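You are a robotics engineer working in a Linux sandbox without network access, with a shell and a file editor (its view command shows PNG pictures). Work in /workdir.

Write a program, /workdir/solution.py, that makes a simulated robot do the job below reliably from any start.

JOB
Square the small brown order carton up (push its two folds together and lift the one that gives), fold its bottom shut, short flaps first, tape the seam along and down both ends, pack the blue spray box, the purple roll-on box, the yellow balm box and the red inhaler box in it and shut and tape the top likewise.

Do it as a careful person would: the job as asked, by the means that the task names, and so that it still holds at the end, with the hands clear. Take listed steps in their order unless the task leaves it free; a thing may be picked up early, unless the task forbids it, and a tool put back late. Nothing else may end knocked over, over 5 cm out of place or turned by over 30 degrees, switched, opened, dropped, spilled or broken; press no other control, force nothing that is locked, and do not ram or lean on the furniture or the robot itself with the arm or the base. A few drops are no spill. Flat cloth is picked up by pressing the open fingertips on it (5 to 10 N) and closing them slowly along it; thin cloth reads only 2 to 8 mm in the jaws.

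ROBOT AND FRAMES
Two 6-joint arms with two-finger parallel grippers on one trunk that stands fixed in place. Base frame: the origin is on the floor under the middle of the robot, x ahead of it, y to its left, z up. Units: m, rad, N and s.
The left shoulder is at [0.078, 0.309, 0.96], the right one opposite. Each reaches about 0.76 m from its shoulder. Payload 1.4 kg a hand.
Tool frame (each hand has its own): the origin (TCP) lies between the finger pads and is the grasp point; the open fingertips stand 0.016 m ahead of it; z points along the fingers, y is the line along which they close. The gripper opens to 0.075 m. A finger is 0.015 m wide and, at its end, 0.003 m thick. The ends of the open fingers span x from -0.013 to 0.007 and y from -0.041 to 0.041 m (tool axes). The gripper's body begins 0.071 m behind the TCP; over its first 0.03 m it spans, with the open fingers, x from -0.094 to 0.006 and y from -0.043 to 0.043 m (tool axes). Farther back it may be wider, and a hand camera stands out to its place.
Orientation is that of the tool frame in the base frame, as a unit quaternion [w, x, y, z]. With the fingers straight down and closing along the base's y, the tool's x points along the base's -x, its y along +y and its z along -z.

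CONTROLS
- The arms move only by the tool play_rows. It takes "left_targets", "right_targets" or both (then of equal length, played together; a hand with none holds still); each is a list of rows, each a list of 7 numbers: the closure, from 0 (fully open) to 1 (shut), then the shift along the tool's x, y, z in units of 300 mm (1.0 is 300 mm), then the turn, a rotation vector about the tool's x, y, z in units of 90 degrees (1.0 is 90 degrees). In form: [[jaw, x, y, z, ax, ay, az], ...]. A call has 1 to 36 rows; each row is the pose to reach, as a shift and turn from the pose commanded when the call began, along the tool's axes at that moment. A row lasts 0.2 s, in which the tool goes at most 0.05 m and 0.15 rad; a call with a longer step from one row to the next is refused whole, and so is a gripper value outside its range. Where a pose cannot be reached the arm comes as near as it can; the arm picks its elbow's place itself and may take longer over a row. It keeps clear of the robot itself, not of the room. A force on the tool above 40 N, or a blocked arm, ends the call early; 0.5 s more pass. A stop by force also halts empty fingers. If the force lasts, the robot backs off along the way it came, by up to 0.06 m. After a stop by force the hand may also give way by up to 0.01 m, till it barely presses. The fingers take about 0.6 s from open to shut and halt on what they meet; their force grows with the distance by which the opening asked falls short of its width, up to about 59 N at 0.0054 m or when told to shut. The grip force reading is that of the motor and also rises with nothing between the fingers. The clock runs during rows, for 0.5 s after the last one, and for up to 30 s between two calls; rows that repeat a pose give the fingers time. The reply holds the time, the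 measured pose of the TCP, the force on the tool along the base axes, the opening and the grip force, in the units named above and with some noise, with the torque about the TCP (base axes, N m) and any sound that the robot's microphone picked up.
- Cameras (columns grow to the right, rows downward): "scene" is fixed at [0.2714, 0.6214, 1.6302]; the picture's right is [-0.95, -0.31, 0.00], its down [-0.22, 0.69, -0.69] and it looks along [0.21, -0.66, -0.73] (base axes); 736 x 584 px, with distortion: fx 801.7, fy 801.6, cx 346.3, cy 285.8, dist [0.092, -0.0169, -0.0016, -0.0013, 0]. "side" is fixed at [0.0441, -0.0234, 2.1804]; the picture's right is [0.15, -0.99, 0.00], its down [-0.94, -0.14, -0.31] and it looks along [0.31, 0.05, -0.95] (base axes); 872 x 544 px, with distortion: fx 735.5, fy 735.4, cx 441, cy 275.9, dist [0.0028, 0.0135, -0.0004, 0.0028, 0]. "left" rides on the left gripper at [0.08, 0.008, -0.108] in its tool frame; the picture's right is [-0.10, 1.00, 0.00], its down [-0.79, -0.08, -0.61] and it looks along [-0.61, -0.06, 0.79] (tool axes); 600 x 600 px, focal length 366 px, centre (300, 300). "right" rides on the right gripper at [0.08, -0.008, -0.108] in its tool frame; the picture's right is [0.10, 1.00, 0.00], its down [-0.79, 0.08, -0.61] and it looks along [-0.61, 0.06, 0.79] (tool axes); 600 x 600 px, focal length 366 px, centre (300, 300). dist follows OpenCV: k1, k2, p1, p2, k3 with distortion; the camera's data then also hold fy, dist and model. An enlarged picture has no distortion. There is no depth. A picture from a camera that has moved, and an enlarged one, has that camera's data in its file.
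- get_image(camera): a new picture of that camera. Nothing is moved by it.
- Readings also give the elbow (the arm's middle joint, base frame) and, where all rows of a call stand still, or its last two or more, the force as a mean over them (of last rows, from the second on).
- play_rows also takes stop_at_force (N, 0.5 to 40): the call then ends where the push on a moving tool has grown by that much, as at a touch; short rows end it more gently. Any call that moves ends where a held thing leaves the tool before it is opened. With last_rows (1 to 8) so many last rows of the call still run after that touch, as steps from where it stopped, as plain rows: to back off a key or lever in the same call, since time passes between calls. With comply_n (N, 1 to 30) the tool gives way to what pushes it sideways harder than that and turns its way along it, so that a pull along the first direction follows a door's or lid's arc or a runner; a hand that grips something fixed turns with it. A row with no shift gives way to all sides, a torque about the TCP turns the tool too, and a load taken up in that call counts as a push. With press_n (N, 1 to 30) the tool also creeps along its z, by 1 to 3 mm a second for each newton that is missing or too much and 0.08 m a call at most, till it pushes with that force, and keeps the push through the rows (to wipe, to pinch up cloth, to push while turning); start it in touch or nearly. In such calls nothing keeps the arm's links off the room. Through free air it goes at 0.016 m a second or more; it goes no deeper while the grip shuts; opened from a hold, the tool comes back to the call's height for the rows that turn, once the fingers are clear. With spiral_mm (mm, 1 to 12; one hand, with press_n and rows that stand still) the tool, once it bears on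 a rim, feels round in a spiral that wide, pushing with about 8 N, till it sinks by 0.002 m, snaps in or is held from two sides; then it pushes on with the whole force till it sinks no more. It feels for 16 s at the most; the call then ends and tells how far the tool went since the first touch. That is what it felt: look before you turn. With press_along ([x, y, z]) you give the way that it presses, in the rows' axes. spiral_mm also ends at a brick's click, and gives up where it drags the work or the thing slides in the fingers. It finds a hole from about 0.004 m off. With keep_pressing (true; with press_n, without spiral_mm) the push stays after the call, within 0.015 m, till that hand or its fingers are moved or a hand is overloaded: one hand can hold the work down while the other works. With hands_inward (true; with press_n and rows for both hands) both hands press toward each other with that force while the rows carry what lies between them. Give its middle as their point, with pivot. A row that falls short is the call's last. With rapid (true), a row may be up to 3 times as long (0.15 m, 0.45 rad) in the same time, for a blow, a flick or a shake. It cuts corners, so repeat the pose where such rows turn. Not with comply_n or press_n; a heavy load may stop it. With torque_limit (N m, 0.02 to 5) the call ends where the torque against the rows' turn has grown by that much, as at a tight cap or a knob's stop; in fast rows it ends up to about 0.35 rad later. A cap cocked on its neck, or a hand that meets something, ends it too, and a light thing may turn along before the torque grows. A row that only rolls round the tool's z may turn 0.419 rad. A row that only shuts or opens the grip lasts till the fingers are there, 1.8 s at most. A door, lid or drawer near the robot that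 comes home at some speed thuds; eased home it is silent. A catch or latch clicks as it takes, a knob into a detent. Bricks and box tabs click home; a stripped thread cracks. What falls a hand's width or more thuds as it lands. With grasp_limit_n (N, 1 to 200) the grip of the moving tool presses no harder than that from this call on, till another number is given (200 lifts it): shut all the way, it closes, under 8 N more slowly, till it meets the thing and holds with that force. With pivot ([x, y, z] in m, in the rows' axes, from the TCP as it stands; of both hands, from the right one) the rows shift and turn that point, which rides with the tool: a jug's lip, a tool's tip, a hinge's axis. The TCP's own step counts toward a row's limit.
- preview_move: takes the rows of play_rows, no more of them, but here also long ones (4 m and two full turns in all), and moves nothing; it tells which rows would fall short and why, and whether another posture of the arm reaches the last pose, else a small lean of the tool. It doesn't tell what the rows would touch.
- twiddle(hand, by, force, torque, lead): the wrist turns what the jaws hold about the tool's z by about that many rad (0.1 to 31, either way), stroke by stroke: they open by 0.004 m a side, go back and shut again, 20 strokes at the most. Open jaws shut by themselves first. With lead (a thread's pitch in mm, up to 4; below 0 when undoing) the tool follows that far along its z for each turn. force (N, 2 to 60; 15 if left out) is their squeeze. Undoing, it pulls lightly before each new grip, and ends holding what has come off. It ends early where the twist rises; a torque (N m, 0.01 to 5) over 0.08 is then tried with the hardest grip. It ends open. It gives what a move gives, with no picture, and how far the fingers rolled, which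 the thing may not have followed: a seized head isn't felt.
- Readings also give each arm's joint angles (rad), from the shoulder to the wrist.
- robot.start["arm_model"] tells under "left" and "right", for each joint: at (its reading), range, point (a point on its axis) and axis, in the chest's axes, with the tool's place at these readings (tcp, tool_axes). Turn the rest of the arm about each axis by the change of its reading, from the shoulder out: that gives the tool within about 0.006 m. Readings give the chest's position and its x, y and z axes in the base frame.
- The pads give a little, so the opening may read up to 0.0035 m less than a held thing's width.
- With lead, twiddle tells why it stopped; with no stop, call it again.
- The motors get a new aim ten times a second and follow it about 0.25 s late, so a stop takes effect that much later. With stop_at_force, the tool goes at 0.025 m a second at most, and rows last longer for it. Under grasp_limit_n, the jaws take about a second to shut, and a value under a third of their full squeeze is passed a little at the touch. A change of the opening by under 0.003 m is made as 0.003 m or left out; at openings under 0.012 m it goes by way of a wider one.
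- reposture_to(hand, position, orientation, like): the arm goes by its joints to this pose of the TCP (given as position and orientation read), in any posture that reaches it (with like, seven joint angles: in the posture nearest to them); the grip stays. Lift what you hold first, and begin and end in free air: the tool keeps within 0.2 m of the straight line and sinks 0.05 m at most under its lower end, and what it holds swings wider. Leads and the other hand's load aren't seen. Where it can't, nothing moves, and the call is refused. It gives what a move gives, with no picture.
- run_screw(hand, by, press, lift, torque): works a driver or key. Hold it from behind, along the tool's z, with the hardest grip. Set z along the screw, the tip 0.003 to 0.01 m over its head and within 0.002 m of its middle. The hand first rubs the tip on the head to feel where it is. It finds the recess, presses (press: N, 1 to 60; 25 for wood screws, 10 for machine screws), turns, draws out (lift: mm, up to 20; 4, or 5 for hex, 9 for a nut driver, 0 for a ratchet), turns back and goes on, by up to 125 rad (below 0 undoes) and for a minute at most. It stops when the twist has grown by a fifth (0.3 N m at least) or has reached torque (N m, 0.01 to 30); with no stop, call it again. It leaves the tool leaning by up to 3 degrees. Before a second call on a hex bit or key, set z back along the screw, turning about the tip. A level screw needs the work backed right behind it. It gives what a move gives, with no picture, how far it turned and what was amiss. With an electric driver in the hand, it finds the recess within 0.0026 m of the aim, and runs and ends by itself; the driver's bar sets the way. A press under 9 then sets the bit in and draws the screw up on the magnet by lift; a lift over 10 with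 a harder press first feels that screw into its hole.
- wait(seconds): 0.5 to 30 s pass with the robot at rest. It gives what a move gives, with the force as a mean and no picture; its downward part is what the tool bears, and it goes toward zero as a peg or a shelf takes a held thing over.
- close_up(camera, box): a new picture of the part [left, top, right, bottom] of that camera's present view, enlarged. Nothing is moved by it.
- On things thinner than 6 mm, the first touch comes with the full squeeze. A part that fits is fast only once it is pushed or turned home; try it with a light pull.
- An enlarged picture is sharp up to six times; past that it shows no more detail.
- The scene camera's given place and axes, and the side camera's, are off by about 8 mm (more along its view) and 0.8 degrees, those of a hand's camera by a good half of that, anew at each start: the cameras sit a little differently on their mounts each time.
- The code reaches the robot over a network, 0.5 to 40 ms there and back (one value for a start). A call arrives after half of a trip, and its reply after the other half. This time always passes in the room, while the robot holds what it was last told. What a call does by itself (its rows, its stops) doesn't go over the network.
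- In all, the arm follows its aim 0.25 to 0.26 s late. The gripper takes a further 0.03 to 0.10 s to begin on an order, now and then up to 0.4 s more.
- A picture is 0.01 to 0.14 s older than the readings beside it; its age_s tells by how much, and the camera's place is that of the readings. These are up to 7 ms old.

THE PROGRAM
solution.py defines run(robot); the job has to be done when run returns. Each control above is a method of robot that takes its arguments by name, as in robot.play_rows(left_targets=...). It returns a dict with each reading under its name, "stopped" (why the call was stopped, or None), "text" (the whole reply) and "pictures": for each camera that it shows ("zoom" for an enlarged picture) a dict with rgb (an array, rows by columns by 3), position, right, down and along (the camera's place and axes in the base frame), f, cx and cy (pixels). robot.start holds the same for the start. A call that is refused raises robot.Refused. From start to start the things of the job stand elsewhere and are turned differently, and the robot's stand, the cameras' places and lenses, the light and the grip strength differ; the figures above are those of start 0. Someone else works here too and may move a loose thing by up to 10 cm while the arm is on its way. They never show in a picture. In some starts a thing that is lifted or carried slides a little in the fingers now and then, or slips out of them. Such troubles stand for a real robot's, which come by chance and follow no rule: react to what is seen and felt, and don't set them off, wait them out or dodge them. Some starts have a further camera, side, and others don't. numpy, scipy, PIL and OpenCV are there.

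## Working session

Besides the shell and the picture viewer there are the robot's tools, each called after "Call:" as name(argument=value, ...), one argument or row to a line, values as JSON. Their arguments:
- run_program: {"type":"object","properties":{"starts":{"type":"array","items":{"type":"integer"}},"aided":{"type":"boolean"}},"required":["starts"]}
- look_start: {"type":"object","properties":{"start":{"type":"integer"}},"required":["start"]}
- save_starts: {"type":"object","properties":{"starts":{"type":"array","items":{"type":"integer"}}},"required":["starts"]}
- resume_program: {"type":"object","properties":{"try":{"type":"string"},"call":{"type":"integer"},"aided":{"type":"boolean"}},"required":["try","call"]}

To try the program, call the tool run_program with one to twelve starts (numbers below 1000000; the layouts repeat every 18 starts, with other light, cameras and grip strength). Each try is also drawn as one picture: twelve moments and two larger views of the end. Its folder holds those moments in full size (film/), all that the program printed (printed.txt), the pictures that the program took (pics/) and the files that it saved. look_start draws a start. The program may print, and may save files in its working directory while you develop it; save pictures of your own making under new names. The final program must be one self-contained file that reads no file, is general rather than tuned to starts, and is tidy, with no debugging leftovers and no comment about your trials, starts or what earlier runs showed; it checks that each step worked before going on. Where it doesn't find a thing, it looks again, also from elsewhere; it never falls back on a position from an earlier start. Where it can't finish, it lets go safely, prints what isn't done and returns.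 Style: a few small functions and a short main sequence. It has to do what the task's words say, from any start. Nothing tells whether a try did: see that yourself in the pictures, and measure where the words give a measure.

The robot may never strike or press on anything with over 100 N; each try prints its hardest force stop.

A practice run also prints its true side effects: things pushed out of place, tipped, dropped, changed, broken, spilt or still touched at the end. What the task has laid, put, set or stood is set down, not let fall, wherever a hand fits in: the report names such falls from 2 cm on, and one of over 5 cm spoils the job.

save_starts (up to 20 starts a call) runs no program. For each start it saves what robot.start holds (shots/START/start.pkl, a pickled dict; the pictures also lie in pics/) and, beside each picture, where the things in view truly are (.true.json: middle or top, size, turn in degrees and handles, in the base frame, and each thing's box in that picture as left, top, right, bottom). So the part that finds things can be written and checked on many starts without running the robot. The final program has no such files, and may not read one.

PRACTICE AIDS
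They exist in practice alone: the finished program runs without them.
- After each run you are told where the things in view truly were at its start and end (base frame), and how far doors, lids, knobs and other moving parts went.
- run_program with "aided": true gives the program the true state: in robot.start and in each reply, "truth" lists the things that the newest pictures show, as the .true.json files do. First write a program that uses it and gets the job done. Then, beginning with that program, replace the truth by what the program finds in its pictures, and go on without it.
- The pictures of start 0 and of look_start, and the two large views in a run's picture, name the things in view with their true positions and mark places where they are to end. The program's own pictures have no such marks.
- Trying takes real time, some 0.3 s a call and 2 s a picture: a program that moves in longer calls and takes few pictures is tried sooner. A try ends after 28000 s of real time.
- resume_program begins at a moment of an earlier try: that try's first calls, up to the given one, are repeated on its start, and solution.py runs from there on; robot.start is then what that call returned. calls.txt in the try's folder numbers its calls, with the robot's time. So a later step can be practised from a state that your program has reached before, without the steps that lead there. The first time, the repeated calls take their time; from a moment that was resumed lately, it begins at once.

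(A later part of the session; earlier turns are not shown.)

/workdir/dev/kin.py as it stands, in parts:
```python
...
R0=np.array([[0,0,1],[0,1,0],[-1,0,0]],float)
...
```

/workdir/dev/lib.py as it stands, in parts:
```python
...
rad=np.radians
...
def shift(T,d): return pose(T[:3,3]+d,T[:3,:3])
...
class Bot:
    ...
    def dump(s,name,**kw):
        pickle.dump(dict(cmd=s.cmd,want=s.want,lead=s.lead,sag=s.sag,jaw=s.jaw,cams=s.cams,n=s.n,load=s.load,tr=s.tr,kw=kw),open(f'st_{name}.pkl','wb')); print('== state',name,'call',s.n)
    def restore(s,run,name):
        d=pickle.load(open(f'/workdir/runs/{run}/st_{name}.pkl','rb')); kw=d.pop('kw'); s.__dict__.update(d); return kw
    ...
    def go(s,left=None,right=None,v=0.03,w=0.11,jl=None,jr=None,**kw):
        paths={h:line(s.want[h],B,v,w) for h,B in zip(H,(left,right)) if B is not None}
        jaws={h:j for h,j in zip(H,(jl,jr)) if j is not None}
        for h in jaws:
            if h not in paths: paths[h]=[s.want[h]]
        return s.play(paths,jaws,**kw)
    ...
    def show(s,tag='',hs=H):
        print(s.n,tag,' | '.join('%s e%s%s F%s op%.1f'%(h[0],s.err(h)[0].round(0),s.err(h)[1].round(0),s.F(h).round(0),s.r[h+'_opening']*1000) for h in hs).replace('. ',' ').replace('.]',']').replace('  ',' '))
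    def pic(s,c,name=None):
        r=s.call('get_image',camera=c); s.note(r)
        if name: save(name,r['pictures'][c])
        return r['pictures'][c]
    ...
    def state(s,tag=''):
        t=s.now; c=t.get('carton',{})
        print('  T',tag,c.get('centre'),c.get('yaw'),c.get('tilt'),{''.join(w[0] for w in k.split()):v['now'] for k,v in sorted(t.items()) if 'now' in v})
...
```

View /workdir/v/a.png

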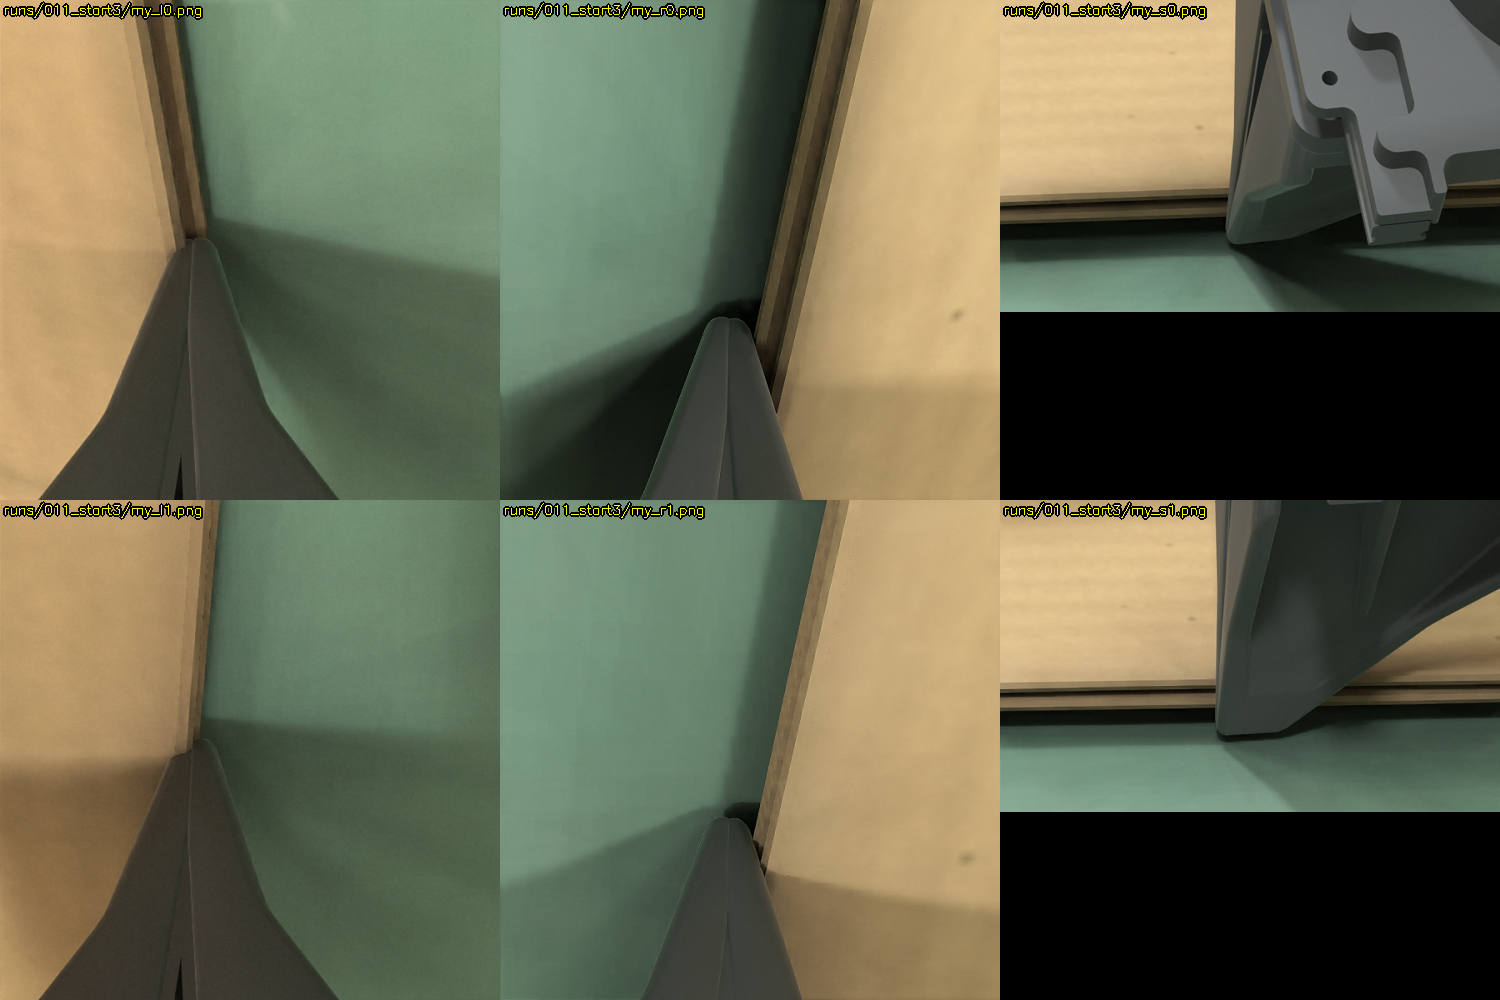

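```bash
cd /workdir; ls; cat solution.py; cat dev/lib.py
```

```text
dev
pics
runs
shots
solution.py
start0
tools
v
import sys; sys.path.insert(0,'/workdir/dev')
from lib import *
def tipshot(b,h,name):
    z=b.call('close_up',camera=h,box=[240,190,360,310]); b.note(z); save(name,z['pictures']['zoom'])
def run(robot):
    b=Bot(robot); k=b.restore('010_start3','touched'); L0,R0,A,u,w=[k[n] for n in 'L0 R0 A u w'.split()]
    for i,(hl,hr) in enumerate([(0.000,0.006)]):
        b.go(left=shift(L0,0.015*Z),right=shift(R0,0.015*Z),v=0.01)
        b.go(left=shift(L0,hl*Z),right=shift(R0,hr*Z),v=0.003); b.show(('set',hl,hr))
        for d in (0.02,0.04,0.06,0.08,0.10,0.12):
            b.go(left=shift(L0,hl*Z+d*u),right=shift(R0,hr*Z-d*u),v=0.005); b.show(d)
            if d==0.02: tipshot(b,'left','l0'); tipshot(b,'right','r0'); b.zoom('side',A+0.35*u,0.03,'s0')
            if d>0.07: b.pic('side'); b.state()
        tipshot(b,'left','l1'); tipshot(b,'right','r1'); b.zoom('side',A+0.35*u,0.03,'s1')
        b.go(right=shift(b.want['right'],0.03*Z),v=0.005); b.show('lift'); b.pic('side'); b.state()
    b.dump('x')
import numpy as np, pickle, cv2, time, os
from kin import *
from vis import *
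np.set_printoptions(precision=4,suppress=True,linewidth=200)
H=('left','right')
DEAD=np.array([0.006,0.020,0.017,0.013,0.013,0.013]); BIAS=np.array([0,-0.002,-0.004,0,0,0]); KP=np.array([80,80,80,10,10,10.])
rad=np.radians
def down(yaw=0.0,tilt=0.0):
    return rot(Z,yaw)@rot(Y,-tilt)@np.diag([-1.,1,-1])
def lerp(A,B,t): return pose(A[:3,3]+(B[:3,3]-A[:3,3])*t,A[:3,:3]@Rot.from_rotvec(rv(A[:3,:3].T@B[:3,:3])*t).as_matrix())
def gap(A,B): return np.linalg.norm(B[:3,3]-A[:3,3]),np.linalg.norm(rv(A[:3,:3].T@B[:3,:3]))
def tip(p,R,off=(0,0,0.016)): return pose(np.asarray(p,float)-R@np.asarray(off,float),R)
def shift(T,d): return pose(T[:3,3]+d,T[:3,:3])
def line(A,Bs,v=0.03,w=0.11):
    out=[]
    if isinstance(Bs,np.ndarray): Bs=[Bs]
    for B in Bs:
        d,a=gap(A,B); n=int(max(1,np.ceil(d/v-1e-6),np.ceil(a/w-1e-6)))
        out+=[lerp(A,B,(k+1)/n) for k in range(n)]; A=B
    return out
class Bot:
    def __init__(s,robot):
        s.robot=robot; s.r=robot.start; s.n=0
        s.cmd={h:s.at(h) for h in H}; s.want=dict(s.cmd); s.lead={h:np.zeros(6) for h in H}; s.sag={h:np.zeros(6) for h in H}; s.load={h:None for h in H}
        s.jaw={h:float(np.clip(1-s.r[h+'_opening']/0.075,0,1)) if s.r[h+'_gripper_force']<3 else 1.0 for h in H}; s.cams=robot.start.get('pictures'); s.states={}; s.tr={}
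    def dump(s,name,**kw):
        pickle.dump(dict(cmd=s.cmd,want=s.want,lead=s.lead,sag=s.sag,jaw=s.jaw,cams=s.cams,n=s.n,load=s.load,tr=s.tr,kw=kw),open(f'st_{name}.pkl','wb')); print('== state',name,'call',s.n)
    def restore(s,run,name):
        d=pickle.load(open(f'/workdir/runs/{run}/st_{name}.pkl','rb')); kw=d.pop('kw'); s.__dict__.update(d); return kw
    def at(s,h): return pose(s.r[h+'_position'],q2R(s.r[h+'_orientation']))
    def q(s,h): return q6(s.r[h+'_joint angles'])
    def F(s,h): return np.array(s.r[h+'_contact_force'])
    def call(s,name,**kw):
        r=getattr(s.robot,name)(**kw); s.n+=1
        if 'left_position' in r: s.r=r
        return r
    def send(s,cmds,jaws,**kw):
        n=max(len(p) for p in cmds.values())
        for i in range(0,n,36):
            a={}
            for h,p in cmds.items():
                p=(list(p)+[p[-1]]*n)[i:min(n,i+36)]; C=inv(s.cmd[h]); j=jaws.get(h,s.jaw[h]); s.jaw[h]=j
                a[h+'_targets']=[[float(j)]+[float(v) for v in list((C@T)[:3,3]/0.3)+list(rv((C@T)[:3,:3])/(np.pi/2))] for T in p]
                s.cmd[h]=p[-1]
            r=s.call('play_rows',**a,**kw)
            if r['stopped']:
                print('STOP',s.n,r['stopped'])
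                for h in cmds: s.cmd[h]=s.want[h]=s.at(h); s.lead[h]=np.zeros(6); s.sag[h]=np.zeros(6)
                return r
            extra=[l for l in r['text'].split('\n') if not l.startswith(('t:','left','right','chest','stops so far'))]
            if extra: print('   NOTE',s.n,extra)
        return r
    def bend(s,h,q):
        if s.load[h] is None: return 0
        w,c=s.load[h]; T=fk(h,q); f=np.array([0,0,w]); return jac(h,q).T@np.r_[f,np.cross(T[:3,:3]@c,f)]/KP
    def target(s,h,q): return fk(h,np.clip(q+s.lead[h]+BIAS+s.sag[h]+s.bend(h,q),LO+0.005,HI-0.005))
    def play(s,paths,jaws={},**kw):
        n=max(len(p) for p in paths.values()); cmds={h:[] for h in paths}; last={h:s.cmd[h] for h in paths}; qp={h:ik(h,s.want[h])[0] for h in paths}; worst={h:(1,0) for h in paths}
        for k in range(n):
            new={}
            for h,p in paths.items():
                T=p[min(k,len(p)-1)]; q,m=ik(h,T); s.want[h]=T
                if m<worst[h][0]: worst[h]=(m,q)
                s.lead[h]=np.clip(s.lead[h]+4*(q-qp[h]),-DEAD,DEAD); qp[h]=q; new[h]=s.target(h,q)
            m=int(max(max(np.ceil(gap(last[h],new[h])[0]/0.048),np.ceil(gap(last[h],new[h])[1]/0.145),1) for h in paths))
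            for h in paths: cmds[h]+=[lerp(last[h],new[h],(i+1)/m) for i in range(m)]
            last=new
        for h in paths:
            if worst[h][0]<-0.02: raise RuntimeError(f'reach {h} {worst[h]}')
        return s.send(cmds,jaws,**kw)
    def go(s,left=None,right=None,v=0.03,w=0.11,jl=None,jr=None,**kw):
        paths={h:line(s.want[h],B,v,w) for h,B in zip(H,(left,right)) if B is not None}
        jaws={h:j for h,j in zip(H,(jl,jr)) if j is not None}
        for h in jaws:
            if h not in paths: paths[h]=[s.want[h]]
        return s.play(paths,jaws,**kw)
    def settle(s,hs,n=2):
        for _ in range(n):
            for h in hs:
                e=ik(h,s.want[h])[0]-s.q(h); e[abs(e)<0.0025]=0
                s.lead[h]=np.where(e!=0,np.sign(e)*DEAD,s.lead[h]) if False else s.lead[h]
                rev=(e*s.lead[h]<0)
                s.lead[h]=np.where(rev,np.sign(e)*DEAD*0.8,s.lead[h]); s.sag[h]=s.sag[h]+np.where(rev,0.5,1)*e
            s.play({h:[s.want[h]] for h in hs})
    def jmove(s,left=None,right=None,**kw):
        paths={}
        for h,B in zip(H,(left,right)):
            if B is None: continue
            a=ik(h,s.want[h])[0]; c,m=ik(h,B)
            if m<0: print('  !! jmove reach',h,m,c)
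            P=[fk(h,a+(c-a)*t) for t in np.linspace(0,1,21)]; G=np.array([gap(u,v) for u,v in zip(P,P[1:])]).max(0)*20; n=int(max(1,np.ceil(G[0]/0.04),np.ceil(G[1]/0.13)))
            paths[h]=[fk(h,a+(c-a)*(k+1)/n) for k in range(n)]; s.sag[h]=np.zeros(6)
        return s.play(paths,**kw)
    def err(s,h):
        A=s.at(h);C=s.want[h]; return (A[:3,3]-C[:3,3])*1000,np.degrees(rv(A[:3,:3]@C[:3,:3].T))
    def show(s,tag='',hs=H):
        print(s.n,tag,' | '.join('%s e%s%s F%s op%.1f'%(h[0],s.err(h)[0].round(0),s.err(h)[1].round(0),s.F(h).round(0),s.r[h+'_opening']*1000) for h in hs).replace('. ',' ').replace('.]',']').replace('  ',' '))
    def pic(s,c,name=None):
        r=s.call('get_image',camera=c); s.note(r)
        if name: save(name,r['pictures'][c])
        return r['pictures'][c]
    def note(s,r):
        s.now={t['name'].replace('small brown order ','').replace('carton ',''):t for t in r.get('truth',[])}; s.tr.update(s.now)
    def state(s,tag=''):
        t=s.now; c=t.get('carton',{})
        print('  T',tag,c.get('centre'),c.get('yaw'),c.get('tilt'),{''.join(w[0] for w in k.split()):v['now'] for k,v in sorted(t.items()) if 'now' in v})
    def zoom(s,cam,P,half=0.12,name=None):
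        pic=s.cams[cam]; P=np.asarray(P)
        u=project(pic,P); h,w=pic['rgb'].shape[:2]; r=half*pic['f']/np.linalg.norm(pic['position']-P)
        r=min(r,h/2-1); rx=min(r*w/h,w/2-1); cx=np.clip(u[0],rx,w-rx); cy=np.clip(u[1],r,h-r)
        res=s.call('close_up',camera=cam,box=[int(cx-rx),int(cy-r),int(cx+rx),int(cy+r)]); z=res['pictures']['zoom']; s.note(res)
        if name: save(name,z)
        return z
def save(name,pic):
    cv2.imwrite(f'my_{name}.png',pic['rgb'][...,::-1]); pickle.dump(pic,open(f'my_{name}.pkl','wb'))
def wrench(b,h):
    """external joint torques beyond the friction band"""
    e=b.q(h)-ik(h,b.cmd[h])[0]+BIAS
    return KP*e
def touch(b,hs,dirn=-Z,far=0.04,step=0.004,lim=0.007):
    """step along dirn until each hand lags by lim; returns measured poses"""
    done={}; base={h:float((b.want[h][:3,3]-b.at(h)[:3,3])@dirn) for h in hs}
    for k in range(int(far/step)):
        mv={h:shift(b.want[h],dirn*step) for h in hs if h not in done}
        if not mv: break
        b.go(**mv)
        for h in mv:
            lag=float((b.want[h][:3,3]-b.at(h)[:3,3])@dirn)
            if lag>lim+max(0,base[h]): done[h]=b.at(h)
    for h in hs: print('   touch',h,(done[h]@[0,0,0.016,1])[:3] if h in done else None,b.F(h))
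    return done
```

```bash
cd /workdir; cat dev/kin.py; cat dev/vis.py; ls runs; cat shots/3/*.true.json | head -150; ls shots/3 shots/3/pics
```

```text
import numpy as np
from scipy.spatial.transform import Rotation as Rot
X,Y,Z=np.eye(3)
def rot(axis,a): return Rot.from_rotvec(np.asarray(axis,float)/np.linalg.norm(axis)*a).as_matrix()
def unit(v): v=np.asarray(v,float); return v/np.linalg.norm(v)
def pose(p,R=np.eye(3)):
    T=np.eye(4);T[:3,:3]=R;T[:3,3]=p;return T
def inv(T): return pose(-T[:3,:3].T@T[:3,3],T[:3,:3].T)
def rv(R): return Rot.from_matrix(R).as_rotvec()
def q2R(q): return Rot.from_quat([q[1],q[2],q[3],q[0]]).as_matrix()
def R2q(R):
    x,y,z,w=Rot.from_matrix(R).as_quat(); return [float(w),float(x),float(y),float(z)]
def aim(z,x=None,y=None):
    z=unit(z)
    if y is None: y=np.cross(z,x)
    y=unit(y-z*(np.asarray(y)@z)); return np.column_stack([np.cross(y,z),y,z])
R0=np.array([[0,0,1],[0,1,0],[-1,0,0]],float)
SG={'left':-1,'right':1}
LO=np.array([-2.58309,-1.53589,0.03491,-1.53589,0.03491,-2.05949]);HI=np.array([3.01942,2.05949,3.05433,1.53589,3.10669,2.05949])
def q6(q7): return np.array([q7[0],q7[1],q7[3],q7[4],q7[5],q7[6]])
def q7(q): return [float(v) for v in [q[0],q[1],0,q[2],q[3],q[4],q[5]]]
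def fk(h,q,pts=False):
    s=SG[h]; R=rot(Z,s*q[0]); p=np.array([0.06,-0.3*s,0.96])+R@[0.02,0,0]; P=[p]
    R=R@rot(Y,q[1]); p=p+R@[0,0,0.264]; P.append(p)
    R=R@rot(Y,q[2]-np.pi/2); p=p+R@[0.245,0,0.06]; P.append(p)
    R=R@rot(Y,q[3]); p=p+R@[0.0741,0,0]; P.append(p)
    R=R@rot(Z,-s*(q[4]-np.pi/2))@rot(X,s*q[5])@R0
    T=pose(p+R@[0.044,0,0.1662],R)
    return (T,P) if pts else T
def ik(h,T):
    """all solutions with margin (rad; reach margin folded in through the elbow)"""
    s=SG[h]; R=T[:3,:3]; w=T[:3,3]-R@[0.044,0,0.1662]-[0.06,-0.3*s,0.96]
    out=[]
    for flip in (0,):
        az=np.arctan2(w[1],w[0])+flip*np.pi
        M=rot(Z,-az)@R@R0.T
        a=np.arcsin(np.clip(M[1,0],-1,1)); pitch=np.arctan2(-M[2,0],M[0,0]); roll=np.arctan2(-M[1,2],M[1,1])
        r=np.hypot(w[0],w[1])*(1-2*flip)-0.02-0.0741*np.cos(pitch); z=w[2]+0.0741*np.sin(pitch)
        l1,l2=0.264,np.hypot(0.245,0.06); d=np.hypot(r,z)
        c=(d*d-l1*l1-l2*l2)/(2*l1*l2); e=np.arccos(np.clip(c,-1,1))
        q2=np.arctan2(r,z)-np.arctan2(l2*np.sin(e),l1+l2*np.cos(e)); q3=e+np.arctan2(0.06,0.245)
        q4=(pitch-q2-q3+np.pi/2+np.pi)%(2*np.pi)-np.pi
        q=np.array([s*az,q2,q3,q4,np.pi/2-s*a,s*roll])
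        m=min((q-LO).min(),(HI-q).min(),(l1+l2-d)*10)
        out.append((q,m))
    return out[0]
def jac(h,q):
    T=fk(h,q); J=np.zeros((6,6))
    for j in range(6):
        d=np.zeros(6); d[j]=1e-5; U=fk(h,q+d); J[:,j]=np.r_[U[:3,3]-T[:3,3],rv(U[:3,:3]@T[:3,:3].T)]/1e-5
    return J
import numpy as np, cv2
from kin import *
from scipy.optimize import least_squares
from scipy.ndimage import map_coordinates
def campose(pic): return pose(pic['position'],Rot.from_matrix(np.column_stack([pic['right'],pic['down'],pic['along']])).as_matrix())
def project(pic,P,T=None):
    T=campose(pic) if T is None else T
    c=(np.asarray(P,float)-T[:3,3])@T[:3,:3]; u=c[...,:2]/c[...,2:]
    if 'dist' in pic:
        k1,k2,p1,p2,k3=pic['dist']; x,y=u[...,0],u[...,1]; r=x*x+y*y; g=1+k1*r+k2*r*r+k3*r**3
        u=np.stack([x*g+2*p1*x*y+p2*(r+2*x*x),y*g+p1*(r+2*y*y)+2*p2*x*y],-1)
    return u*[pic['f'],pic.get('fy',pic['f'])]+[pic['cx']-0.5,pic['cy']-0.5]
def rays(pic,uv,T=None):
    T=campose(pic) if T is None else T
    uv=np.asarray(uv,float).reshape(-1,1,2)
    K=np.array([[pic['f'],0,pic['cx']-0.5],[0,pic.get('fy',pic['f']),pic['cy']-0.5],[0,0,1]])
    u=cv2.undistortPoints(uv,K,np.asarray(pic.get('dist',np.zeros(5)),float)).reshape(-1,2)
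    return np.c_[u,np.ones(len(u))]@T[:3,:3].T
def onplane(pic,uv,z,T=None):
    T=campose(pic) if T is None else T
    d=rays(pic,uv,T); return T[:3,3]+d*((z-T[2,3])/d[:,2])[:,None]
def nudge(T,x): return pose(T[:3,3]+x[:3],Rot.from_rotvec(x[3:6]).as_matrix()@T[:3,:3])
def loadpic(base):
    import json
    p={k:(np.array(v) if isinstance(v,list) else v) for k,v in json.load(open(base+'.json')).items()}; p['rgb']=cv2.imread(base+'.png')[...,::-1].copy(); return p
def ortho(pic,O,U,V,ur,vr,res=0.0005,T=None,grid=0.01):
    u=np.arange(ur[0],ur[1],res); v=np.arange(vr[1],vr[0],-res); P=np.asarray(O)+u[None,:,None]*np.asarray(U)+v[:,None,None]*np.asarray(V)
    m=project(pic,P,T).astype(np.float32); im=cv2.remap(pic['rgb'],m[...,0],m[...,1],cv2.INTER_CUBIC)[...,::-1].copy()
    if grid:
        for a in np.arange(np.ceil(ur[0]/grid),ur[1]/grid):
            for c in np.arange(np.ceil(vr[0]/grid),vr[1]/grid):
                cv2.circle(im,(int(round((a*grid-ur[0])/res)),int(round((vr[1]-c*grid)/res))),2 if a%5==0 and c%5==0 else 0,(0,255,255) if a or c else (255,0,0),-1)
    return im
002_start4
003_start4
004_start22
004_start4
005_start3
006_start3
007_start5
008_start7
009_start2
010_start3
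011_start3
shots/3:
pics
start.pkl

shots/3/pics:
000_left.json
000_left.png
000_left.true.json
000_right.json
000_right.png
000_right.true.json
000_scene.json
000_scene.png
000_scene.true.json
000_side.json
000_side.png
000_side.true.jsoncat: 'shots/3/*.true.json': No such file or directory
```

```bash
cd /workdir; cat shots/3/pics/000_side.true.json; echo; cat runs/011_start3/printed.txt; ls runs/011_start3 runs/011_start3/film; ls pics start0
```

```text
{"time_s": 0.0, "things": [{"name": "small brown order carton", "centre": [0.395, -0.147, 0.742], "size": [0.2, 0.106, 0.004], "yaw": -108.0, "tilt": 0, "foot_top_z": [0.74, 0.743]}, {"name": "blue spray box", "centre": [0.285, 0.301, 0.757], "size": [0.128, 0.035, 0.082], "yaw": 43.0, "tilt": 90, "foot_top_z": [0.74, 0.775], "box": [255, 277, 342, 323]}, {"name": "small brown order carton inside", "top": [0.35, -0.133, 0.818], "size": [0.188, 0.138], "yaw": -108.0}, {"name": "purple roll-on box", "centre": [0.448, 0.285, 0.757], "size": [0.128, 0.035, 0.082], "yaw": -118.0, "tilt": 90, "foot_top_z": [0.74, 0.775], "box": [365, 271, 425, 294]}, {"name": "yellow balm box", "centre": [0.401, 0.141, 0.757], "size": [0.128, 0.035, 0.082], "yaw": 2.0, "tilt": 90, "foot_top_z": [0.74, 0.775], "box": [348, 305, 358, 336]}, {"name": "red inhaler box", "centre": [0.385, 0.06, 0.781], "size": [0.128, 0.035, 0.082], "yaw": 4.0, "tilt": 0, "foot_top_z": [0.74, 0.822], "box": [356, 284, 450, 359]}, {"name": "small brown order carton left bottom flap", "centre": [0.319, -0.097, 0.748], "handles": [[0.284, -0.111, 0.749]], "moves": "turns", "axis": [-0.3, -0.95, 0.03], "pivot": [0.356, -0.109, 0.748], "now": 0.0, "shut_open": [90.0, 0.0], "box": [360, 369, 430, 419]}, {"name": "small brown order carton front bottom flap", "centre":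 [0.308, -0.12, 0.742], "handles": [[0.29, -0.08, 0.742]], "moves": "turns", "axis": [0.3, 0.95, 0.0], "pivot": [0.344, -0.131, 0.742], "now": 0.0, "shut_open": [90.0, 0.0], "box": [358, 374, 365, 419]}, {"name": "small brown order carton left wall", "centre": [0.403, -0.124, 0.748], "moves": "turns", "axis": [-0.95, 0.3, 0.0], "pivot": [0.38, -0.195, 0.749], "now": 2.0, "shut_open": [90.0, 0.0], "box": [423, 366, 519, 416]}, {"name": "small brown order carton back bottom flap", "centre": [0.262, -0.262, 0.751], "handles": [[0.224, -0.284, 0.751]], "moves": "turns", "axis": [-0.3, -0.95, 0.0], "pivot": [0.299, -0.274, 0.751], "now": 0.0, "shut_open": [90.0, 0.0], "box": [346, 417, 438, 528]}, {"name": "small brown order carton right bottom flap", "centre": [0.258, -0.287, 0.744], "handles": [[0.237, -0.256, 0.744]], "moves": "turns", "axis": [0.3, 0.95, -0.03], "pivot": [0.295, -0.299, 0.744], "now": -0.0, "shut_open": [90.0, 0.0], "box": [351, 523, 440, 532]}, {"name": "small brown order carton back wall", "centre": [0.349, -0.29, 0.751], "moves": "turns", "axis": [-0.95, 0.3, 0.0], "pivot": [0.319, -0.385, 0.749], "now": 178.0, "shut_open": [90.0, 0.0], "box": [425, 413, 565, 526]}, {"name": "small brown order carton left top flap", "centre": [0.486, -0.15, 0.748], "handles": [[0.514, -0.159, 0.748]], "moves": "turns", "axis": [0.3, 0.95, -0.03], "pivot": [0.45, -0.139, 0.748], "now": 0.0, "shut_open": [90.0, 0.0], "box": [500, 365, 586, 414]}, {"name": "small brown order carton front top flap", "centre": [0.482, -0.175, 0.742], "handles": [[0.51, -0.184, 0.742]], "moves": "turns", "axis": [-0.3, -0.95, 0.0], "pivot": [0.446, -0.164, 0.742], "now": 0.0, "shut_open": [90.0, 0.0]}, {"name": "small brown order carton right wall", "centre": [0.342, -0.314, 0.744], "moves":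 "turns", "axis": [-0.95, 0.3, 0.0], "pivot": [0.365, -0.243, 0.743], "now": 2.0, "shut_open": [90.0, 0.0], "box": [440, 521, 560, 530]}, {"name": "carton leaflet", "centre": [0.638, 0.12, 0.873], "size": [0.42, 0.193, 0.265], "yaw": -90.0, "tilt": 0, "foot_top_z": [0.74, 1.005], "box": [438, 137, 675, 369]}]}
20 ('set', 0.0, 0.006) l e[-0 -4 5][-0 -1 -1] F[ 1 -0 3] op0.0 | r e[-1 -1 0][ 0 -0 -0] F[-1 1 3] op0.0
21 0.02 l e[9 8 3][ 1 -1 1] F[-7 9 3] op0.0 | r e[-2 -7 -2][-1 -0 0] F[ 1 -7 -3] op0.0
25 0.04 l e[19 24 3][ 3 -2 2] F[-7 12 6] op0.0 | r e[ -6 -23 -2][-5 1 -0] F[ -1 -13  1] op0.0
26 0.06 l e[24 42 3][ 6 -1 4] F[-7 18 9] op0.0 | r e[-11 -40 -2][-9 2 -0] F[ -4 -17  5] op0.0
27 0.08 l e[31 59 3][ 9 -2 5] F[-7 22 11] op0.0 | r e[-16 -56 -1][-12  3 -0] F[ -7 -21  7] op0.0
  T  [0.406, -0.144, 0.742] -109.0 0 {'bbf': 0.0, 'btf': 0.0, 'bw': 178.0, 'fbf': 0.1, 'lbf': 0.0, 'ltf': 0.0, 'lw': 2.0, 'rbf': -0.0, 'rtf': -0.0, 'rw': 2.0}
29 0.1 l e[39 76 3][12 -2 6] F[-5 25 14] op0.0 | r e[-22 -71 -1][-16  5 -1] F[ -8 -25 10] op0.0
  T  [0.407, -0.144, 0.742] -110.0 0 {'bbf': 0.0, 'btf': 0.0, 'bw': 178.0, 'fbf': 0.1, 'lbf': 0.0, 'ltf': 0.0, 'lw': 2.0, 'rbf': -0.0, 'rtf': -0.0, 'rw': 2.0}
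31 0.12 l e[46 93 4][15 -3 7] F[-4 28 14] op0.0 | r e[-27 -87 -1][-20  6 -2] F[-10 -29 15] op0.0
  T  [0.408, -0.144, 0.742] -110.0 0 {'bbf': 0.0, 'btf': 0.0, 'bw': 178.0, 'fbf': 0.1, 'lbf': 0.0, 'ltf': 0.0, 'lw': 2.0, 'rbf': -0.0, 'rtf': 0.0, 'rw': 2.0}
36 lift l e[48 95 2][16 -4 8] F[-4 27 16] op0.0 | r e[-12 -88 -19][-22  4 -2] F[ -7 -23 -2] op0.0
  T  [0.414, -0.143, 0.742] -108.0 0 {'bbf': 0.0, 'btf': 0.0, 'bw': 173.9, 'fbf': 0.1, 'lbf': 0.0, 'ltf': -0.4, 'lw': 6.1, 'rbf': -0.0, 'rtf': 0.0, 'rw': 6.1}
== state x call 37
runs/011_start3:
calls.txt
film
film.png
my_l0.pkl
my_l0.png
my_l1.pkl
my_l1.png
my_r0.pkl
my_r0.png
my_r1.pkl
my_r1.png
my_s0.pkl
my_s0.png
my_s1.pkl
my_s1.png
pics
printed.txt
solution.py
st_x.pkl

runs/011_start3/film:
00_0s.png
01_7s.png
02_7s.png
03_12s.png
04_19s.png
05_19s.png
06_24s.png
07_24s.png
08_31s.png
09_36s.png
10_36s.png
11_40s.png
pics:

start0:
pics
```

View /workdir/shots/3/pics/000_side.png

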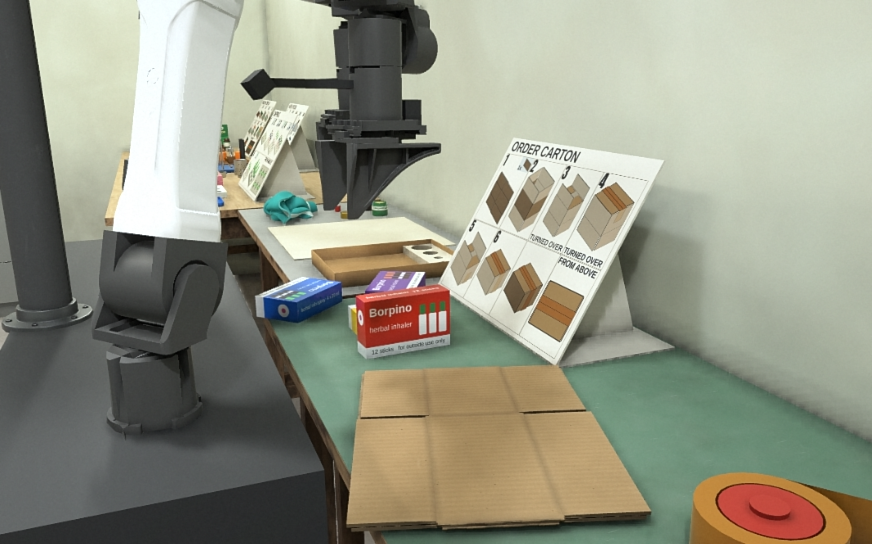

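```bash
cd /workdir; cat > solution.py <<'E'
import sys; sys.path.insert(0,'/workdir/dev')
from lib import *
def run(robot):
    b=Bot(robot); k=b.restore('010_start3','touched'); L0,R0,A,u,w=[k[n] for n in 'L0 R0 A u w'.split()]
    b.restore('011_start3','x')
    print(A,u,w,L0,R0)
    t0=(R0@[0,0,0.016,1])[:3]
    for th,push,lp in [(14,0.10,0.11),(20,0.07,0.08),(30,0.05,0.06),(45,0.04,0.04),(60,0.03,0.03),(75,0.02,0.03),(90,0.015,0.03)]:
        a=rad(th); d=-0.15*(1-np.cos(a))*u+0.15*np.sin(a)*Z
        b.go(left=shift(L0,lp*u),right=shift(R0,d-push*u),v=0.008); b.show(th); b.pic('side'); b.state()
    b.dump('x')
E
```

```text
(no output)
```

Call:
resume_program(
  try="011_start3",
  call=37,
  aided=true,
)

```text
start 3: the program ran to its end; ended at 50 s after 14 calls; force stops 0; side effects: order carton right is still touched; order carton left is still touched; order carton back is still touched; picture: runs/012_start3/film.png
truly, at the start (base frame, m): small brown order carton middle [0.395, -0.147, 0.742], turned -108.0 degrees; blue spray box middle [0.285, 0.301, 0.757], turned 43.0 degrees; small brown order carton inside top [0.35, -0.133, 0.818], turned -108.0 degrees; purple roll-on box middle [0.448, 0.285, 0.757], turned -118.0 degrees; yellow balm box middle [0.401, 0.141, 0.757], turned 2.0 degrees; red inhaler box middle [0.385, 0.06, 0.781], turned 4.0 degrees; small brown order carton left bottom flap middle [0.319, -0.097, 0.748], turned to 0.0 degrees (shut 90.0, open 0.0); small brown order carton front bottom flap middle [0.308, -0.12, 0.742], turned to 0.0 degrees (shut 90.0, open 0.0); small brown order carton left wall middle [0.403, -0.124, 0.748], turned to 2.0 degrees (shut 90.0, open 0.0); small brown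 order carton back bottom flap middle [0.262, -0.262, 0.751], turned to 0.0 degrees (shut 90.0, open 0.0); small brown order carton right bottom flap middle [0.258, -0.287, 0.744], turned to -0.0 degrees (shut 90.0, open 0.0); small brown order carton back wall middle [0.349, -0.29, 0.751], turned to 178.0 degrees (shut 90.0, open 0.0); small brown order carton left top flap middle [0.486, -0.15, 0.748], turned to 0.0 degrees (shut 90.0, open 0.0); small brown order carton front top flap middle [0.482, -0.175, 0.742], turned to 0.0 degrees (shut 90.0, open 0.0); small brown order carton right wall middle [0.342, -0.314, 0.744], turned to 2.0 degrees (shut 90.0, open 0.0); carton leaflet middle [0.638, 0.12, 0.873], turned -90.0 degrees
truly, at the end (base frame, m): small brown order carton middle [0.408, -0.142, 0.765], turned -111.0 degrees; blue spray box middle [0.285, 0.301, 0.757], turned 43.0 degrees; small brown order carton inside top [0.37, -0.111, 0.84], turned -111.0 degrees; purple roll-on box middle [0.448, 0.285, 0.757], turned -118.0 degrees; yellow balm box middle [0.401, 0.141, 0.757], turned 2.0 degrees; red inhaler box middle [0.442, 0.303, 0.816], turned 50.0 degrees; small brown order carton right wall middle [0.37, -0.245, 0.861], turned to 70.6 degrees (shut 90.0, open 0.0); small brown order carton left wall middle [0.441, -0.058, 0.821], turned to 70.6 degrees (shut 90.0, open 0.0); small brown order carton right bottom flap middle [0.288, -0.213, 0.861], turned to -0.0 degrees (shut 90.0, open 0.0); small brown order carton right top flap middle [0.452, -0.276, 0.86], turned to 0.0 degrees (shut 90.0, open 0.0); small brown order carton back wall middle [0.402, -0.16, 0.917], turned to 109.4 degrees (shut 90.0, open 0.0); small brown order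 carton left bottom flap middle [0.359, -0.027, 0.821], turned to 0.0 degrees (shut 90.0, open 0.0); small brown order carton left top flap middle [0.522, -0.089, 0.82], turned to -0.3 degrees (shut 90.0, open 0.0); small brown order carton back bottom flap middle [0.317, -0.128, 0.918], turned to 0.0 degrees (shut 90.0, open 0.0); small brown order carton front bottom flap middle [0.323, -0.11, 0.765], turned to 0.1 degrees (shut 90.0, open 0.0); small brown order carton back top flap middle [0.488, -0.193, 0.916], turned to 0.0 degrees (shut 90.0, open 0.0)
truly, parts that move: small brown order carton left bottom flap turns from 90 (shut) to 0 (open) degrees: 0 at the start, 0 to 0 on the way, 0 at the end; small brown order carton front bottom flap turns from 90 (shut) to 0 (open) degrees: 0 at the start, 0 to 0.1 on the way, 0.1 at the end; small brown order carton left wall turns from 90 (shut) to 0 (open) degrees: 2 at the start, 2 to 71.9 on the way, 70.6 at the end; small brown order carton back bottom flap turns from 90 (shut) to 0 (open) degrees: 0 at the start, 0 to 0 on the way, 0 at the end; small brown order carton right bottom flap turns from 90 (shut) to 0 (open) degrees: -0 at the start, -0 to -0 on the way, -0 at the end; small brown order carton back wall turns from 90 (shut) to 0 (open) degrees: 178 at the start, 108.1 to 178 on the way, 109.4 at the end; small brown order carton left top flap turns from 90 (shut) to 0 (open) degrees: 0 at the start, -0.4 to 0 on the way, -0.3 at the end; small brown order carton front top flap turns from 90 (shut) to 0 (open) degrees: 0 at the start, 0 to 0.1 on the way, 0.1 at the end
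[ 0.4259 -0.0519  0.74  ] [-0.309  -0.9511  0.    ] [ 0.9511 -0.309   0.    ] [[-0.9586  0.2676  0.0969  0.429 ]
 [ 0.1754  0.8236 -0.5393 -0.029 ]
 [-0.2241 -0.5    -0.8365  0.7547]
 [ 0.      0.      0.      1.    ]] [[-0.9511  0.2676  0.1545  0.3106]
 [ 0.309   0.8236  0.4755 -0.4066]
 [ 0.      0.5    -0.866   0.7521]
 [ 0.      0.      0.      1.    ]]
38 14 l e[46 86 3][15 -4 8] F[ 9 13 11] op0.0 | r e[ -9 -76 -19][-21  4 -1] F[ -6 -14 -1] op0.0
  T  [0.414, -0.143, 0.742] -108.0 0 {'bbf': 0.0, 'btf': 0.0, 'bw': 173.8, 'fbf': 0.1, 'lbf': 0.0, 'ltf': -0.4, 'lw': 6.2, 'rbf': -0.0, 'rtf': 0.0, 'rw': 6.2}
40 20 l e[37 60 2][12 -4 6] F[9 8 8] op0.0 | r e[ -2 -54 -15][-15  2 -0] F[ -2 -10 -4] op0.0
  T  [0.414, -0.143, 0.744] -108.0 1 {'bbf': 0.0, 'btf': 0.0, 'bw': 169.3, 'fbf': 0.1, 'lbf': 0.0, 'ltf': -0.4, 'lw': 10.7, 'rbf': -0.0, 'rtf': 0.0, 'rw': 10.7}
42 30 l e[32 43 2][ 8 -4 5] F[8 5 6] op0.0 | r e[ -1 -42 -11][-11  1  0] F[-1 -7 -2] op0.0
  T  [0.413, -0.142, 0.752] -109.0 6 {'bbf': 0.0, 'btf': 0.0, 'bw': 169.3, 'fbf': 0.1, 'lbf': 0.0, 'ltf': -0.4, 'lw': 10.7, 'rbf': -0.0, 'rtf': 0.0, 'rw': 10.7}
44 45 l e[27 26 2][ 5 -4 4] F[9 2 1] op0.0 | r e[ -3 -45 -7][-11  0 -0] F[ -5 -12 -1] op0.0
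  T  [0.414, -0.141, 0.763] -109.0 12 {'bbf': 0.0, 'bw': 169.3, 'fbf': 0.1, 'ftf': 0.1, 'lbf': 0.0, 'ltf': -0.3, 'lw': 10.7, 'rbf': -0.0, 'rtf': 0.0, 'rw': 10.7}
46 60 l e[24 18 2][ 3 -4 3] F[ 8 -1 1] op0.0 | r e[ 1 -15 -1][-4 -1 -0] F[-1 -5 -0] op0.0
  T  [0.41, -0.143, 0.743] -110.0 0 {'bbf': 0.0, 'btf': 0.0, 'bw': 120.5, 'fbf': 0.1, 'lbf': 0.0, 'ltf': -0.3, 'lw': 59.5, 'rbf': -0.0, 'rtf': 0.0, 'rw': 59.5}
48 75 l e[24 18 2][ 3 -4 3] F[ 8 -0 1] op0.0 | r e[ -2 -10 -2][-3 0 -0] F[-1 -3 -2] op0.0
  T  [0.407, -0.143, 0.743] -111.0 0 {'bbf': 0.0, 'btf': 0.0, 'bw': 108.1, 'fbf': 0.1, 'lbf': 0.0, 'ltf': -0.3, 'lw': 71.9, 'rbf': -0.0, 'rtf': 0.0, 'rw': 71.9}
50 90 l e[23 17 2][ 3 -3 3] F[ 8 -1 -0] op0.0 | r e[-2 -7 -1][-2 0 -0] F[-1 -4 -3] op0.0
  T  [0.408, -0.142, 0.764] -111.0 12 {'bbf': 0.0, 'btf': 0.0, 'bw': 109.3, 'fbf': 0.1, 'lbf': 0.0, 'ltf': -0.3, 'lw': 70.7, 'rbf': -0.0, 'rtf': 0.0, 'rw': 70.7}
== state x call 51
```

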